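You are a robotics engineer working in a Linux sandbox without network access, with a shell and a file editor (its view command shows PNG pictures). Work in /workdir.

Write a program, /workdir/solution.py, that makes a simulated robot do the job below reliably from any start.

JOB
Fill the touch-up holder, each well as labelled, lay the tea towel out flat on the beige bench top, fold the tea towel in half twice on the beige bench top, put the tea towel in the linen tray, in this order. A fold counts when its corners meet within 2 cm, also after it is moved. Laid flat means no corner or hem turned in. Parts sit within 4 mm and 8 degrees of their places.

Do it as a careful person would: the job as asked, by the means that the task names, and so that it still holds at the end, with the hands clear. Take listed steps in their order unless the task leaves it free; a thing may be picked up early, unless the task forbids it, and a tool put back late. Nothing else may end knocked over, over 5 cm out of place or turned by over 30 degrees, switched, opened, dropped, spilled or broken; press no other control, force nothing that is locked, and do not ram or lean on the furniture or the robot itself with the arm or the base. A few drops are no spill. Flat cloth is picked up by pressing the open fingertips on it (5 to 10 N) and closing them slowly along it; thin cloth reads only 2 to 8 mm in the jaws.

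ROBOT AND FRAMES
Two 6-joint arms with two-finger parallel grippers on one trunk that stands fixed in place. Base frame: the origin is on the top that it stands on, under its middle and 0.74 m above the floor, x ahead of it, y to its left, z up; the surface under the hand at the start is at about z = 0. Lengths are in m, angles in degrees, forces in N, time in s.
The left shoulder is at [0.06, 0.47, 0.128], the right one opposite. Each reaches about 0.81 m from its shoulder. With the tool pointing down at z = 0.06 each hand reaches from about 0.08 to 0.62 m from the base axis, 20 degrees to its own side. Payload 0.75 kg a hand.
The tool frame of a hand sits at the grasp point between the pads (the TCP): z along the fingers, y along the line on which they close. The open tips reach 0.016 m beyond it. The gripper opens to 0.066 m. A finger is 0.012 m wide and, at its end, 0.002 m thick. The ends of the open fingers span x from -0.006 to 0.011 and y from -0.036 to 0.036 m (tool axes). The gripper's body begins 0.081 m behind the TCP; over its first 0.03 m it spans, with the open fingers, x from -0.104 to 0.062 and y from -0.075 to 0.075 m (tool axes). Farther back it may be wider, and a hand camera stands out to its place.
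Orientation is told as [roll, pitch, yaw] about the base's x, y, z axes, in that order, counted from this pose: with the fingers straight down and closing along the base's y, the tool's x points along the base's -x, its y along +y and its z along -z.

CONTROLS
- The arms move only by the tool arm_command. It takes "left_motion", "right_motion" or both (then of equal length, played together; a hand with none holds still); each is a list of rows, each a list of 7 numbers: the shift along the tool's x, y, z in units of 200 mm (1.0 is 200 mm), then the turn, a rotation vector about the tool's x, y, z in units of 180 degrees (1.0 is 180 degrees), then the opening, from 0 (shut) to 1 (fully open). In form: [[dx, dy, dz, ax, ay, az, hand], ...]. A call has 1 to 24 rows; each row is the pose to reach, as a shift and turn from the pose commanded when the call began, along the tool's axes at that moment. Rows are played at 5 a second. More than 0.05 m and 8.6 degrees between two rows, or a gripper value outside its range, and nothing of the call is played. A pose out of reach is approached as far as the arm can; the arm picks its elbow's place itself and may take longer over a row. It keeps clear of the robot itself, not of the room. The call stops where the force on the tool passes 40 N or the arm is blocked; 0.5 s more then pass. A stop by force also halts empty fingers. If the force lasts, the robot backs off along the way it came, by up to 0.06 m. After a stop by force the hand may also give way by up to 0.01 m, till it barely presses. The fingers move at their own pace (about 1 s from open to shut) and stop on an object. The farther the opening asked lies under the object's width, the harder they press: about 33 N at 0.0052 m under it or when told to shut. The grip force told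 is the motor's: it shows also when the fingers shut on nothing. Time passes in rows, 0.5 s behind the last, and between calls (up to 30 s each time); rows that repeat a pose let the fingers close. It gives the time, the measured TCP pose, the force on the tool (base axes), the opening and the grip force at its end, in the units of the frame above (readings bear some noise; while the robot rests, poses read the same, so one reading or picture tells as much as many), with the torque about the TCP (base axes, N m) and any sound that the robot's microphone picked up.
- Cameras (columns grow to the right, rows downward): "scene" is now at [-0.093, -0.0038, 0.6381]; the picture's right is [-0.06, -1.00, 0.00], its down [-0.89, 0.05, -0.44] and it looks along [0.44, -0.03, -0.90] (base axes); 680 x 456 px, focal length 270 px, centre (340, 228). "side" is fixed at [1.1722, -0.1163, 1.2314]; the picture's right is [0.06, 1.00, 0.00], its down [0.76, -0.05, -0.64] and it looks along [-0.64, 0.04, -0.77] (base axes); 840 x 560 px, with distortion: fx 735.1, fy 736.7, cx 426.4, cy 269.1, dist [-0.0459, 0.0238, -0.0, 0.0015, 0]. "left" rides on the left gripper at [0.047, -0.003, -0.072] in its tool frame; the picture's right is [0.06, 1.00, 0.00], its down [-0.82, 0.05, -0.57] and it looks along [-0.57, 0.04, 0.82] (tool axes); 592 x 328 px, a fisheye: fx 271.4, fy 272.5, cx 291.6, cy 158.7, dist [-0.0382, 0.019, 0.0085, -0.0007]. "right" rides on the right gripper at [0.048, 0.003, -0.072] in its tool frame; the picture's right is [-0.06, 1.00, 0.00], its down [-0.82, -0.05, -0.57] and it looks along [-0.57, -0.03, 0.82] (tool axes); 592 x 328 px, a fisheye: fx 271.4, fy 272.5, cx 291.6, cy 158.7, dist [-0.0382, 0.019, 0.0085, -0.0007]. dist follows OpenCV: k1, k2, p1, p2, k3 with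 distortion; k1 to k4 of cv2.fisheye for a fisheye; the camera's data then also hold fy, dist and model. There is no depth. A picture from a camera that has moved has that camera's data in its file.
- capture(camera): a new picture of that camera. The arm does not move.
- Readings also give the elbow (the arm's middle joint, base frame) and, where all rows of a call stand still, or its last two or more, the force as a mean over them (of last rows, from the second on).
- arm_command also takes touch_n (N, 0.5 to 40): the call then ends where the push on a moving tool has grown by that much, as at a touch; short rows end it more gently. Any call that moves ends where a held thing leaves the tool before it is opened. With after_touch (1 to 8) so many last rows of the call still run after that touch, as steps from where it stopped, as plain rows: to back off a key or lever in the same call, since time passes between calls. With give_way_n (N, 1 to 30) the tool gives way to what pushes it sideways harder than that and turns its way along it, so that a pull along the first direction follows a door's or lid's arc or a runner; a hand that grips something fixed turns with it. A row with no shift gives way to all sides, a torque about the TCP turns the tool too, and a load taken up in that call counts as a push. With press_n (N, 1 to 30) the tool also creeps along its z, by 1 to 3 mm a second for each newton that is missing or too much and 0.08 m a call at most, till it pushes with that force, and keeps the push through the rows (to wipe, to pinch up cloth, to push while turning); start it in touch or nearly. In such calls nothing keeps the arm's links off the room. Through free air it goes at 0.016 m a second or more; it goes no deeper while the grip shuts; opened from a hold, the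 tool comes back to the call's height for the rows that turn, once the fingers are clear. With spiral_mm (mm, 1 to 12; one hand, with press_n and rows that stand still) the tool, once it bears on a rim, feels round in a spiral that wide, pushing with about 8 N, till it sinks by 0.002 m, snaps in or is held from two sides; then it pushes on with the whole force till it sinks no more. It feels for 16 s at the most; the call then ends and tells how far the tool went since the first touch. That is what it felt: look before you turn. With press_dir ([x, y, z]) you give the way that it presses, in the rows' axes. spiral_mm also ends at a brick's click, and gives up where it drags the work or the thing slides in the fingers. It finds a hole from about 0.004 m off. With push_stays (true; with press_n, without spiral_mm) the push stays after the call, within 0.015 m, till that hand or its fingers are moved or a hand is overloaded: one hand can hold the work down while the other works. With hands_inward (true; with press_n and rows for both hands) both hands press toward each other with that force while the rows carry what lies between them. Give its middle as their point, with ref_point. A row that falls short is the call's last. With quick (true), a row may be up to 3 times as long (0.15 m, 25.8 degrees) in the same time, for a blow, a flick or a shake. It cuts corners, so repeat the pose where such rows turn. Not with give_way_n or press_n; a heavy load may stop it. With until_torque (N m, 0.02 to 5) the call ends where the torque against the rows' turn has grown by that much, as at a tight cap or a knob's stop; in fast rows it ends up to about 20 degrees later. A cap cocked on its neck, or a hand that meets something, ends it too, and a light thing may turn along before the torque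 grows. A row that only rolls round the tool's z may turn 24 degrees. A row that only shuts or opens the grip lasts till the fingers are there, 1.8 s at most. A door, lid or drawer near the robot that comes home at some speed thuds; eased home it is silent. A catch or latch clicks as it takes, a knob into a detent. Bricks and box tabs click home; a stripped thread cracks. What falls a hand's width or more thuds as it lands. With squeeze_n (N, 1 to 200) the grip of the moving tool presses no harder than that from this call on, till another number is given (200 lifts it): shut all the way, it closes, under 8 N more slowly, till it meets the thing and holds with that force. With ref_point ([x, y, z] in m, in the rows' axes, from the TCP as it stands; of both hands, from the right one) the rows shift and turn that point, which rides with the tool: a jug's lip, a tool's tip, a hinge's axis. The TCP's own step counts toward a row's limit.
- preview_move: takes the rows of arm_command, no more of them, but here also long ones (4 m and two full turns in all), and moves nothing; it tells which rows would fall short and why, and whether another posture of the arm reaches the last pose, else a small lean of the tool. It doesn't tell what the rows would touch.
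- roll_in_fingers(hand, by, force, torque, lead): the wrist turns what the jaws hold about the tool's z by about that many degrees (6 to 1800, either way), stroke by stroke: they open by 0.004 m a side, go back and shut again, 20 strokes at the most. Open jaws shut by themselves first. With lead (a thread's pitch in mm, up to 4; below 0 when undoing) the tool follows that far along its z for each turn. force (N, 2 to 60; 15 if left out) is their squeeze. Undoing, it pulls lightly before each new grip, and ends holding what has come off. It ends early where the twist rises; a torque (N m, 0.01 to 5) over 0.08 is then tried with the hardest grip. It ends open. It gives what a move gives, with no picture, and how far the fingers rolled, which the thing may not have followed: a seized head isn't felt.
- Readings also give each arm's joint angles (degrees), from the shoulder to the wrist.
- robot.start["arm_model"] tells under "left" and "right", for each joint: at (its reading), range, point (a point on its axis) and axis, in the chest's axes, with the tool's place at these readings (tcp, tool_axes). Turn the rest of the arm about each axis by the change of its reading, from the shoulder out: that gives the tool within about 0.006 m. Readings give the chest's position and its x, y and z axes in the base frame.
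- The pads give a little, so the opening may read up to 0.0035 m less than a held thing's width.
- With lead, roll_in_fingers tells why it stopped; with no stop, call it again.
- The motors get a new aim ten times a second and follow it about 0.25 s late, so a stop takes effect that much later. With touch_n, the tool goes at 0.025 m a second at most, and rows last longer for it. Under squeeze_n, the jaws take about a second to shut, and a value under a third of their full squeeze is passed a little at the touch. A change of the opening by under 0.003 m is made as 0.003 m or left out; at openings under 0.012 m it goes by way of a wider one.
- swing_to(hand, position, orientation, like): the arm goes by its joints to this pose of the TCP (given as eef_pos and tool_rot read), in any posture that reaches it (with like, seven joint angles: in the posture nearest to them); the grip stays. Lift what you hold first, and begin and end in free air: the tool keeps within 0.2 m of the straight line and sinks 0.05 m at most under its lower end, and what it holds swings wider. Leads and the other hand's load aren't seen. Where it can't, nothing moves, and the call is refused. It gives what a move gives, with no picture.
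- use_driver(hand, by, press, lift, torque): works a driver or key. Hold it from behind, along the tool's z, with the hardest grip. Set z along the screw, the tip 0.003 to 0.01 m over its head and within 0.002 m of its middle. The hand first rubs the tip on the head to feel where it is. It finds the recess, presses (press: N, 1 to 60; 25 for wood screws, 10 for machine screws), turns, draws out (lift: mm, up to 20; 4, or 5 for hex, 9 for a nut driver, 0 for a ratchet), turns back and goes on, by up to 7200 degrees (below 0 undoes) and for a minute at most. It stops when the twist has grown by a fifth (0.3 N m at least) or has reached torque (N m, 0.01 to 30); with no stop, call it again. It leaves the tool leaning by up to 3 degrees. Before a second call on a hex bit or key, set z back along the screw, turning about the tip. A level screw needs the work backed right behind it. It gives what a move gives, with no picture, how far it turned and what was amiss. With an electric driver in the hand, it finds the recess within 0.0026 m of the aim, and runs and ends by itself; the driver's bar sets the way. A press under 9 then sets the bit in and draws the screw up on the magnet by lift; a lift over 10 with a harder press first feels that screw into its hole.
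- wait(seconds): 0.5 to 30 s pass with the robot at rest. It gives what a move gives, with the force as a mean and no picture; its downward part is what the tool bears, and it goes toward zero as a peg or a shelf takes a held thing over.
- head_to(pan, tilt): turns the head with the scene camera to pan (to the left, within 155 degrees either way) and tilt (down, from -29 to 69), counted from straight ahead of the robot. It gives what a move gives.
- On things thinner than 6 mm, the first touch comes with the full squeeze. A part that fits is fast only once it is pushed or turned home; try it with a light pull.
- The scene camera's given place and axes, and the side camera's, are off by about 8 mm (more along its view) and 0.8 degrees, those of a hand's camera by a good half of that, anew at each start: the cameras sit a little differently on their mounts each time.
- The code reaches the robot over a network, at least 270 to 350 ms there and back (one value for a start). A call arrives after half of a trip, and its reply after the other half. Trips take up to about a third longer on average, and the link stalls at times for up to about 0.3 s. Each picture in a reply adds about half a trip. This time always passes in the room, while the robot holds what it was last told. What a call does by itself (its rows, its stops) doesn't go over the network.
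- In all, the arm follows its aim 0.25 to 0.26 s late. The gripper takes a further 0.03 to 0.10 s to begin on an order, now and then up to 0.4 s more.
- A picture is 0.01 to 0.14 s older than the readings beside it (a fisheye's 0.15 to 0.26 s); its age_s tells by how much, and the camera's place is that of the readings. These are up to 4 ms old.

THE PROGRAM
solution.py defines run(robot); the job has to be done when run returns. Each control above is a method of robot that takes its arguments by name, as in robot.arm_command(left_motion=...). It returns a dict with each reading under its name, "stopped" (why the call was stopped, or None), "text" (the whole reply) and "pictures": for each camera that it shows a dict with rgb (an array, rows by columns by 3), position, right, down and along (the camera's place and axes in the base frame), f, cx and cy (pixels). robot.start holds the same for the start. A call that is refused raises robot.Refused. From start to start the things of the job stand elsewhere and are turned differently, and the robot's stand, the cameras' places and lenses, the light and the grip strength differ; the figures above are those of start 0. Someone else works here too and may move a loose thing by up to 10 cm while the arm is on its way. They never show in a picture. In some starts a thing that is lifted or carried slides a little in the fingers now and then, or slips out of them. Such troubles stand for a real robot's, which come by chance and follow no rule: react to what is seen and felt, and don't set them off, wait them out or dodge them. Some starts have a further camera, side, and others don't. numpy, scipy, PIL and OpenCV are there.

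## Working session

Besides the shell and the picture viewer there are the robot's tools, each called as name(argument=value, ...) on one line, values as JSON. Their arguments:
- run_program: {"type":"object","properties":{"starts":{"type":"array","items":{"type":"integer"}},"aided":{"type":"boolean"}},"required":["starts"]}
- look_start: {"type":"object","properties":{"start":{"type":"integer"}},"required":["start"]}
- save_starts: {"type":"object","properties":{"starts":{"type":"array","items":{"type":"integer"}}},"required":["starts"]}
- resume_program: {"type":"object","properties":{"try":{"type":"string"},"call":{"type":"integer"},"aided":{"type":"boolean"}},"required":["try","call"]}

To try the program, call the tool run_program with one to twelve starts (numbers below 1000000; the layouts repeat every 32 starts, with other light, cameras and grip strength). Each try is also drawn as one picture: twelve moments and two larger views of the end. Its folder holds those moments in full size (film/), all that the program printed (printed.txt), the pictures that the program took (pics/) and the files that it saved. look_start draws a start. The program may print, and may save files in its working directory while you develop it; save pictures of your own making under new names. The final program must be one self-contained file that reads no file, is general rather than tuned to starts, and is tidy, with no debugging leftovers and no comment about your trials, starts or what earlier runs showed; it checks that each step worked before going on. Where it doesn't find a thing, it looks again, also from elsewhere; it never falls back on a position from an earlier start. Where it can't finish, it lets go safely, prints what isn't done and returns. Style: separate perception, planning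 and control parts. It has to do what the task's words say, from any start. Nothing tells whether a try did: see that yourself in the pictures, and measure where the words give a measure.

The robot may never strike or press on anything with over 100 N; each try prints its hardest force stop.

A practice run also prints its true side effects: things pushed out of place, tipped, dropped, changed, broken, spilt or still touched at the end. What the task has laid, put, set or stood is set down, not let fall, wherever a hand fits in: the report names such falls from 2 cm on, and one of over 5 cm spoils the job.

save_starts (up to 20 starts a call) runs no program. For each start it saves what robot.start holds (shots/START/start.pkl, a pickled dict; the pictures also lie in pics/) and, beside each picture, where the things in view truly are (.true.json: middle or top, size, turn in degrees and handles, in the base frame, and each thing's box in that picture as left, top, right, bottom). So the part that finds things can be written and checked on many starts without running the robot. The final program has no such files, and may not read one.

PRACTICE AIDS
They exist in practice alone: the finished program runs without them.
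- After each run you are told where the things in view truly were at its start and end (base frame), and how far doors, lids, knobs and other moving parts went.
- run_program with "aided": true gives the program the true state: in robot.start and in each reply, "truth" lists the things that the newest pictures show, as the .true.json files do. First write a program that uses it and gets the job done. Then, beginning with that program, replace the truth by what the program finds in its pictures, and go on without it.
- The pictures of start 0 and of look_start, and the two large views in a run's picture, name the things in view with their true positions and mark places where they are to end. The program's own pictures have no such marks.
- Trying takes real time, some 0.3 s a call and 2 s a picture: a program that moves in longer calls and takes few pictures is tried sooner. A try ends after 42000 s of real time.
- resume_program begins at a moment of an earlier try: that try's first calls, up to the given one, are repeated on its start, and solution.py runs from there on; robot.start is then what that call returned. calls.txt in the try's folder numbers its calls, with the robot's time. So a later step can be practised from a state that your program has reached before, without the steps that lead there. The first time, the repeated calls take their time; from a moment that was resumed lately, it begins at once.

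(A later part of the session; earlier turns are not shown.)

View /workdir/tmp/a.png

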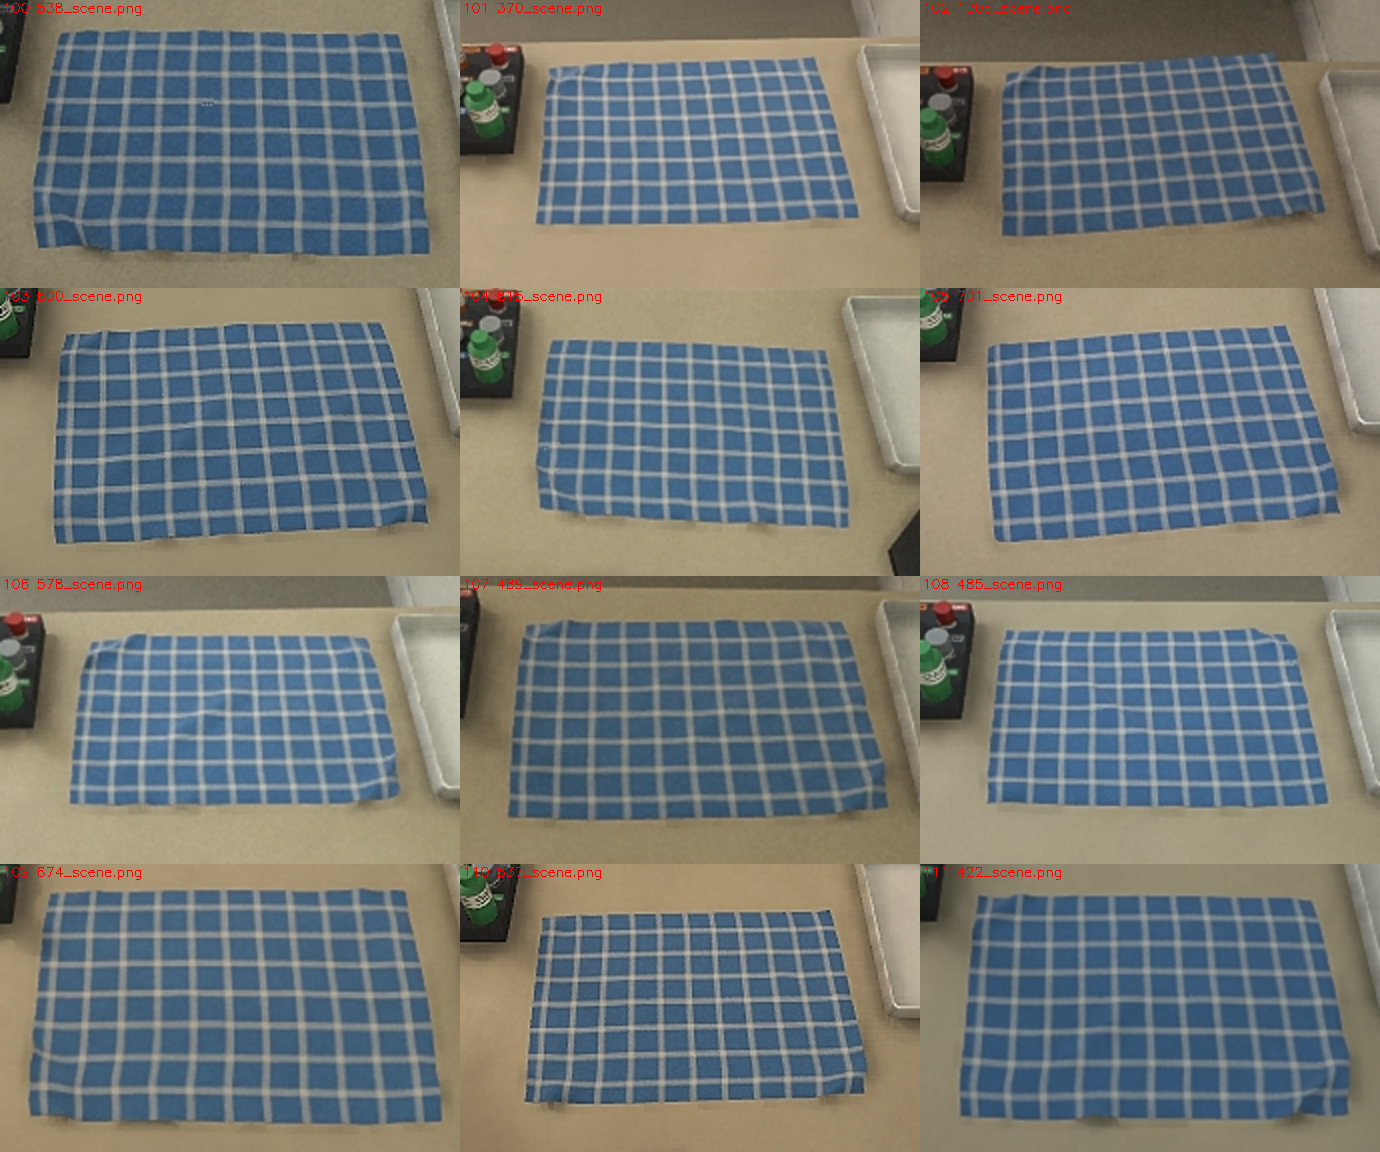

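```bash
cd /workdir; for s in 100 102 103 104 106 108 109; do echo $s $(ls runs/102_start$s/pics | grep scene.png | cut -d_ -f1 | sort -n | tr '\n' ' '); done; sed -n '560,612p' runs/102_start103/calls.txt | awk '{printf "%s:%s:%s ", $1,$2,substr($4,1,3)}'; echo; grep -h "stopped:" runs/101*/log.txt runs/098*/log.txt | sed -E 's/.*stopped: //; s/row [0-9]+/row N/' | cut -c1-130 | sort | uniq -c | sort -rn; grep -v "# dev" src/40_control.py | sed -n '60,215p'
```

```text
100 000 006 051 053 259 298 365 448 492 538 594 613 670 683 701
102 000 006 051 053 274 331 403 451 497 539 607 666 685 756 760 871 942 984 1029 1070 1120 1162 1205 1259 1278 1322 1335 1390 1403 1466 1479 1498
103 000 006 051 053 268 333 376 436 506 525 585 598 616 706 747 800 861 880 918 931 996 1009 1026
104 000 006 051 053 261 265 291 359 403 459 555 574 641 661 665 722 768 815 907 926 989 1002 1020
106 000 006 051 053 160 164 269 294 355 403 447 489 540 578 639 658 714 727 744
108 000 006 051 053 113 277 337 386 437 485 544 563 622 635 652
109 000 006 051 053 062 274 336 385 439 489 581 623 674 734 753 822 835 852
560:1052.0:arm 561:1053.5:arm 562:1054.9:arm 563:1056.2:arm 564:1059.4:arm 565:1059.8:cap 566:1063.4:arm 567:1063.8:cap 568:1065.7:arm 569:1067.0:arm 570:1068.8:arm 571:1077.7:arm 572:1079.1:arm 573:1080.2:swi 574:1086.1:arm 575:1090.8:arm 576:1095.6:wai 577:1096.0:cap 578:1098.5:arm 579:1098.8:cap 580:1100.9:arm 581:1101.3:cap 582:1103.0:arm 583:1104.9:arm 584:1106.6:arm 585:1107.7:arm 586:1110.2:arm 587:1111.5:arm 588:1113.3:arm 589:1115.2:arm 590:1117.2:arm 591:1119.4:arm 592:1124.3:wai 593:1124.7:cap 594:1127.1:arm 595:1127.5:cap 596:1129.5:arm 597:1129.9:cap 598:1131.8:arm 599:1132.2:cap 600:1133.8:arm 601:1135.8:arm 602:1137.5:arm 603:1138.5:arm 604:1140.5:arm 605:1142.0:arm 606:1143.8:arm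 607:1145.5:arm 608:1147.5:arm 609:1149.5:arm 610:1154.4:wai 611:1154.7:cap 612:1157.2:arm 
    516 stopped in row N (left hand): the force on the tool changed by as much as was asked; the commanded pose now lies on the row's line
    353 stopped in row N (right hand): the force on the tool changed by as much as was asked; the commanded pose now lies on the row's lin
     17 stopped in row N (left hand): the held thing left the tool; the commanded pose is now the measured one
     14 stopped in row N (right hand): the held thing left the tool; the commanded pose is now the measured one
      1 stopped in row N (left hand): it sank and bears again, or is held from two sides; the commanded pose is now the measured one
        return tip_of(self.pose)

    @property
    def down(self):
        """The way down in the axes of the next call's rows."""
        return (-UP @ self.command.R).tolist()

    def parts(self):
        return arm_parts(self.kinematics, self.joints + self.kinematics.joint_errors, self.gap)

    def rows(self, poses, gaps):
        steps = [relative(self.command, pose) for pose in poses]
        return [[*(step.p / 0.2).tolist(), *(Rotation.from_matrix(step.R).as_rotvec() / np.pi).tolist(),
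                 float(np.clip(gap / FULL_GAP, 0, 1))] for step, gap in zip(steps, gaps)]


def timed(routes, speed):
    """Poses, one a row, along routes of equally many corners that are to be travelled together."""
    def rows_needed(a, b):
        return max(length(b.p - a.p) / min(speed * ROW_TIME, MAX_STEP), length(turn_between(a.R, b.R)) / MAX_TURN)

    needs = np.max([[rows_needed(a, b) for a, b in zip(route, route[1:])] for route in routes], axis=0)
    reached = np.append(0.0, np.cumsum(needs + 1e-6))
    count = int(np.ceil(reached[-1]))
    places = np.interp(np.arange(1, count + 1) / count * reached[-1], reached, np.arange(len(reached)))
    legs = np.minimum(places.astype(int), len(needs) - 1)
    return [[blend(route[leg], route[leg + 1], place - leg) for leg, place in zip(legs, places)] for route in routes]


def shortfall_in(reply):
    """The most by which a row of a call was out of reach; nil if none was."""
    notes = [str(value) for key, value in reply.items() if "out of reach" in key]
    return max([1e-4 * len(notes), *map(float, re.findall(r"short by ([\d.]+) m", " ".join(notes)))])


class Rig:
    """The robot's controls, in true poses."""

    def __init__(self, robot):
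        self.robot = robot
        self.left, self.right = self.arms = [Arm(side, robot.start) for side in ("left", "right")]
        self.head_mount = Pose(np.zeros(3), np.eye(3))
        self.bench_colours = defaultdict(list)

    def call(self, control, **arguments):
        try:
            reply = getattr(self.robot, control)(**arguments)
        except self.robot.Refused as refusal:
            raise Trouble(f"the robot refused a call: {refusal}") from None
        if "left_eef_pos" in reply:
            for arm in self.arms:
                arm.note(reply)
        return reply

    def play(self, tracks, gaps, **options):
        """Plays each arm's poses (as read) with its openings; returns why it stopped early, if it did."""
        tracks = {arm: [arm.kinematics.within_reach(pose) for pose in poses] for arm, poses in tracks.items()}
        count = len(next(iter(tracks.values())))
        size = int(np.ceil(count / np.ceil(count / MAX_ROWS)))
        for first in range(0, count, size):
            part = slice(first, first + size)
            motions = {arm.side + "_motion": arm.rows(poses[part], gaps[arm][part]) for arm, poses in tracks.items()}
            reply = self.call("arm_command", **motions, **options)
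            short = shortfall_in(reply)
            stopped = reply["stopped"] or ("out of reach" if short > 0.012 else None)
            for arm, poses in tracks.items():
                arm.command, arm.told_gap = poses[part][-1], gaps[arm][part][-1]
                arm.command_known &= not short
                if stopped or "press_n" in options:
                    arm.command, arm.command_known = arm.read, False
            if stopped:
                return stopped
        return None

    def travel(self, routes, speed=0.22, gap=None, rest=0, **options):
        """Takes each arm through its true poses; rest rows at the end stand still."""
        tracks = timed([[arm.command] + [arm.kinematics.read_pose(pose) for pose in route]
                        for arm, route in routes.items()], speed)
        tracks = {arm: track + track[-1:] * rest for arm, track in zip(routes, tracks)}
        gaps = {arm: [arm.told_gap if gap is None else gap] * len(track) for arm, track in tracks.items()}
        return self.play(tracks, gaps, **options)

    def move(self, arm, *route, **options):
        return self.travel({arm: route}, **options)

    def shift(self, arm, offset, **options):
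        """Moves the command by an offset in base axes."""
        aim = arm.aim
        return self.move(arm, Pose(aim.p + offset, aim.R), **options)

    def home_in(self, arm, goal, **options):
        """Moves so that the tool itself comes to the goal, if it trails its command as it does now."""
        aim, pose = arm.aim, arm.pose
        return self.move(arm, Pose(goal.p + aim.p - pose.p, aim.R @ pose.R.T @ goal.R), **options)

    def grip(self, arms, gap, rows=1, **options):
        """Takes the fingers to a gap, evenly over some rows."""
        gaps = {arm: np.linspace(min(arm.gap, FULL_GAP), gap, rows + 1)[1:] for arm in arms}
        return self.play({arm: [arm.command] * rows for arm in arms}, gaps, **options)

    def swing(self, arm, pose):
        """Goes to a nearby pose by the joints and with the elbow up, which also makes the command known again."""
        read = arm.kinematics.within_reach(arm.kinematics.read_pose(pose))
        like = arm.angles if arm.joints[2] > 0.3 else arm.kinematics.to_readings(arm.kinematics.inverse(read))
        orientation = Rotation.from_matrix(read.R @ FINGERS_DOWN).as_euler("xyz", degrees=True)
        stopped = self.call("swing_to", hand=arm.side, position=read.p.tolist(), orientation=orientation.tolist(),
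                            like=like.tolist())["stopped"]
        arm.command, arm.command_known = (arm.read, False) if stopped else (read, True)
        return stopped

    def regain_command(self, arm):
        if not arm.command_known:
            with contextlib.suppress(Trouble):
                self.swing(arm, arm.aim)

    def capture(self, camera):
        return View(self.call("capture", camera=camera)["pictures"][camera])

    def _balanced(self, view, camera, bare_bench):
        """Sets a view's colours by the bench in it if that lies bare, or else by the camera's earlier pictures."""
        earlier = self.bench_colours[camera]
        bench = bench_colour_in(view) if bare_bench or not earlier else None
        if bench is None:
            bench = np.median(earlier or [BENCH_COLOUR], axis=0)
        else:
            earlier.append(bench)
        balance(view, bench)
        return view

    def glance(self, arm, bare_bench):
        """A picture from an arm's hand camera, with its own fingers marked as in the way."""
        view = self.capture(arm.side)
        view.pose = compose(arm.pose, arm.mount or relative(arm.read, view.given))
        block(view, [placed(arm.pose, part) for part in finger_parts(arm.gap)], margin=4)
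        return self._balanced(view, arm.side, bare_bench)

    def look(self, arm, bare_bench=True):
        """The same with the other arm marked too."""
        view = self.glance(arm, bare_bench)
        block(view, self.other(arm).parts())
        return view

    def overview(self, bare_bench=True):
        """A picture from the head camera, with the arms marked as in the way."""
        view = self.capture("scene")
        view.pose = compose(view.given, self.head_mount)
        block(view, self.left.parts() + self.right.parts())
        return self._balanced(view, "scene", bare_bench)

    def other(self, arm):
        return self.right if arm is self.left else self.left
```

```bash
cd /workdir && cmp solution.py tmp/release_a.py && echo same && wc solution.py && ls runs | tail -15 && ls src
```

```text
same
  3195  17503 152771 solution.py
101_start90
101_start91
101_start92
102_start100
102_start101
102_start102
102_start103
102_start104
102_start105
102_start106
102_start107
102_start108
102_start109
102_start110
102_start111
00_head.py
10_geometry.py
20_see_base.py
21_see_holder.py
22_see_containers.py
23_see_towel.py
30_plan.py
31_plan_towel.py
40_control.py
41_control_cloth.py
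50_setup.py
51_fill.py
52_towel.py
```

```bash
cd /workdir && for d in runs/102_start*; do echo "== $d"; cat $d/printed.txt | tail -40; done
```

```text
== runs/102_start100
Opening the towel up.
Taking the towel anew, as an arm was stopped with the towel.
Opening the towel up.
Laying the towel out by its far hem.
Taking the towel anew, as the towel slipped out of one hand.
Opening the towel up.
Laying the towel out by its far hem.
Laying the towel out by its near hem.
The towel lies flat; folding it.
The first fold is even; folding again.
The second fold is even; taking the towel to the tray.
Done: the holder is filled, and the towel lies folded twice in the tray.
== runs/102_start101
Opening the towel up.
Laying the towel out by its far hem.
The towel lies flat; folding it.
The first fold is even; folding again.
The second fold is even; taking the towel to the tray.
Done: the holder is filled, and the towel lies folded twice in the tray.
== runs/102_start102
Opening the towel up.
Taking the towel anew, as an arm was stopped with the towel.
Opening the towel up.
Laying the towel out by its far hem.
Laying the towel out by its near hem.
Laying the towel out by its far hem.
Laying the towel out by its near hem.
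The towel lies flat; folding it.
The first fold is even; folding again.
The layers do not lie on each other: the piece measures 0.231 by 0.153 m.
Opening the towel up.
Opening the towel up.
Laying the towel out by its far hem.
Laying the towel out by its near hem.
Laying the towel out by its far hem.
Laying the towel out by its far hem.
Opening the towel up.
Laying the towel out by its far hem.
The towel lies flat; folding it.
The first fold is even; folding again.
Taking the towel anew, as the fold's line was not pinched evenly and through all layers.
The first fold is even; folding again.
Taking the towel anew, as the fold's line was not pinched evenly and through all layers.
The first fold is even; folding again.
The second fold is even; taking the towel to the tray.
Done: the holder is filled, and the towel lies folded twice in the tray.
== runs/102_start103
Opening the towel up.
Laying the towel out by its far hem.
Laying the towel out by its near hem.
The towel lies flat; folding it.
The first fold is even; folding again.
The second fold is even; taking the towel to the tray.
Opening the towel up.
Laying the towel out by its far hem.
Laying the towel out by its near hem.
The towel lies flat; folding it.
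The first fold is even; folding again.
Taking the towel anew, as the fold's line was not pinched evenly and through all layers.
The first fold is even; folding again.
The second fold is even; taking the towel to the tray.
Done: the holder is filled, and the towel lies folded twice in the tray.
== runs/102_start104
Looking again, as the arm was stopped on its way.
Looking again, as the primer pot is not where it was.
Opening the towel up.
Laying the towel out by its far hem.
Laying the towel out by its near hem.
The towel lies flat; folding it.
The first fold is even; folding again.
The second fold is even; taking the towel to the tray.
Taking the towel anew, as the folded towel was not taken by all its layers.
The layers do not lie on each other: the piece measures 0.222 by 0.168 m.
Opening the towel up.
Laying the towel out by its far hem.
Laying the towel out by its near hem.
The towel lies flat; folding it.
The first fold is even; folding again.
The second fold is even; taking the towel to the tray.
Done: the holder is filled, and the towel lies folded twice in the tray.
== runs/102_start105
Opening the towel up.
Laying the towel out by its far hem.
Laying the towel out by its near hem.
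The towel lies flat; folding it.
The layers do not lie on each other: the piece measures 0.446 by 0.145 m.
Opening the towel up.
Laying the towel out by its far hem.
Laying the towel out by its near hem.
The towel lies flat; folding it.
The first fold is even; folding again.
The second fold is even; taking the towel to the tray.
Done: the holder is filled, and the towel lies folded twice in the tray.
== runs/102_start106
Looking again, as the cavity paint pot is not where it was.
Looking again, as the cavity paint pot is not where it was.
Looking again, as the cavity paint pot is not where it was.
Opening the towel up.
Laying the towel out by its far hem.
Laying the towel out by its near hem.
Laying the towel out by its far hem.
Laying the towel out by its near hem.
Laying the towel out by its far hem.
The towel lies flat; folding it.
The first fold is even; folding again.
The second fold is even; taking the towel to the tray.
Done: the holder is filled, and the towel lies folded twice in the tray.
== runs/102_start107
Opening the towel up.
Laying the towel out by its far hem.
Laying the towel out by its near hem.
Laying the towel out by its far hem.
The towel lies flat; folding it.
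The first fold is even; folding again.
The second fold is even; taking the towel to the tray.
Done: the holder is filled, and the towel lies folded twice in the tray.
== runs/102_start108
Looking again, as the primer pot is not where it was.
Opening the towel up.
Laying the towel out by its far hem.
Laying the towel out by its near hem.
Laying the towel out by its far hem.
The towel lies flat; folding it.
The first fold is even; folding again.
The second fold is even; taking the towel to the tray.
Done: the holder is filled, and the towel lies folded twice in the tray.
== runs/102_start109
Looking again, as the polish jar is not where it was.
Opening the towel up.
Laying the towel out by its far hem.
Laying the towel out by its near hem.
Laying the towel out by its far hem.
Laying the towel out by its near hem.
Taking the towel anew, as the towel slipped out of one hand.
Opening the towel up.
Laying the towel out by its far hem.
Laying the towel out by its near hem.
The towel lies flat; folding it.
The first fold is even; folding again.
The second fold is even; taking the towel to the tray.
Done: the holder is filled, and the towel lies folded twice in the tray.
== runs/102_start110
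Opening the towel up.
Laying the towel out by its far hem.
Laying the towel out by its near hem.
Laying the towel out by its far hem.
Laying the towel out by its near hem.
The towel lies flat; folding it.
The first fold is even; folding again.
The second fold is even; taking the towel to the tray.
Done: the holder is filled, and the towel lies folded twice in the tray.
== runs/102_start111
Opening the towel up.
Laying the towel out by its far hem.
Laying the towel out by its near hem.
The towel lies flat; folding it.
The first fold is even; folding again.
The second fold is even; taking the towel to the tray.
Done: the holder is filled, and the towel lies folded twice in the tray.
```

```bash
cd /workdir && ls runs/102_start103 runs/102_start103/pics | head -150 | tr '\n' ' '; echo; for s in 100 102 104 106 108 109; do echo "== $s"; ls runs/102_start$s/pics | grep scene.png | tr '\n' ' '; echo; done
```

```text
runs/102_start103: calls.txt film film.png pics printed.txt solution.py  runs/102_start103/pics: 000_left.json 000_left.png 000_right.json 000_right.png 000_scene.json 000_scene.png 000_side.json 000_side.png 006_scene.json 006_scene.png 008_left.json 008_left.png 011_left.json 011_left.png 013_left.json 013_left.png 016_left.json 016_left.png 018_left.json 018_left.png 021_left.json 021_left.png 023_left.json 023_left.png 026_left.json 026_left.png 030_right.json 030_right.png 032_right.json 032_right.png 035_right.json 035_right.png 037_right.json 037_right.png 040_right.json 040_right.png 042_right.json 042_right.png 045_right.json 045_right.png 047_right.json 047_right.png 051_scene.json 051_scene.png 053_scene.json 053_scene.png 055_left.json 055_left.png 059_left.json 059_left.png 065_left.json 065_left.png 068_left.json 068_left.png 071_left.json 071_left.png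 081_left.json 081_left.png 085_left.json 085_left.png 088_left.json 088_left.png 094_left.json 094_left.png 097_left.json 097_left.png 099_left.json 099_left.png 1000_right.json 1000_right.png 1009_scene.json 1009_scene.png 1026_scene.json 1026_scene.png 1028_right.json 1028_right.png 105_left.json 105_left.png 109_left.json 109_left.png 112_left.json 112_left.png 118_left.json 118_left.png 120_left.json 120_left.png 123_left.json 123_left.png 129_left.json 129_left.png 131_left.json 131_left.png 134_left.json 134_left.png 140_left.json 140_left.png 142_left.json 142_left.png 145_left.json 145_left.png 152_left.json 152_left.png 155_left.json 155_left.png 158_left.json 158_left.png 164_left.json 164_left.png 166_left.json 166_left.png 168_left.json 168_left.png 175_left.json 175_left.png 179_left.json 179_left.png 182_left.json 182_left.png 187_left.json 187_left.png 190_left.json 190_left.png 192_left.json 192_left.png 197_left.json 197_left.png 201_left.json 201_left.png 204_left.json 204_left.png 209_left.json 209_left.png 212_left.json 212_left.png 214_left.json 214_left.png 220_left.json 220_left.png 223_left.json 223_left.png 226_left.json 
== 100
000_scene.png 006_scene.png 051_scene.png 053_scene.png 259_scene.png 298_scene.png 365_scene.png 448_scene.png 492_scene.png 538_scene.png 594_scene.png 613_scene.png 670_scene.png 683_scene.png 701_scene.png 
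== 102
000_scene.png 006_scene.png 051_scene.png 053_scene.png 1029_scene.png 1070_scene.png 1120_scene.png 1162_scene.png 1205_scene.png 1259_scene.png 1278_scene.png 1322_scene.png 1335_scene.png 1390_scene.png 1403_scene.png 1466_scene.png 1479_scene.png 1498_scene.png 274_scene.png 331_scene.png 403_scene.png 451_scene.png 497_scene.png 539_scene.png 607_scene.png 666_scene.png 685_scene.png 756_scene.png 760_scene.png 871_scene.png 942_scene.png 984_scene.png 
== 104
000_scene.png 006_scene.png 051_scene.png 053_scene.png 1002_scene.png 1020_scene.png 261_scene.png 265_scene.png 291_scene.png 359_scene.png 403_scene.png 459_scene.png 555_scene.png 574_scene.png 641_scene.png 661_scene.png 665_scene.png 722_scene.png 768_scene.png 815_scene.png 907_scene.png 926_scene.png 989_scene.png 
== 106
000_scene.png 006_scene.png 051_scene.png 053_scene.png 160_scene.png 164_scene.png 269_scene.png 294_scene.png 355_scene.png 403_scene.png 447_scene.png 489_scene.png 540_scene.png 578_scene.png 639_scene.png 658_scene.png 714_scene.png 727_scene.png 744_scene.png 
== 108
000_scene.png 006_scene.png 051_scene.png 053_scene.png 113_scene.png 277_scene.png 337_scene.png 386_scene.png 437_scene.png 485_scene.png 544_scene.png 563_scene.png 622_scene.png 635_scene.png 652_scene.png 
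== 109
000_scene.png 006_scene.png 051_scene.png 053_scene.png 062_scene.png 274_scene.png 336_scene.png 385_scene.png 439_scene.png 489_scene.png 581_scene.png 623_scene.png 674_scene.png 734_scene.png 753_scene.png 822_scene.png 835_scene.png 852_scene.png 
```

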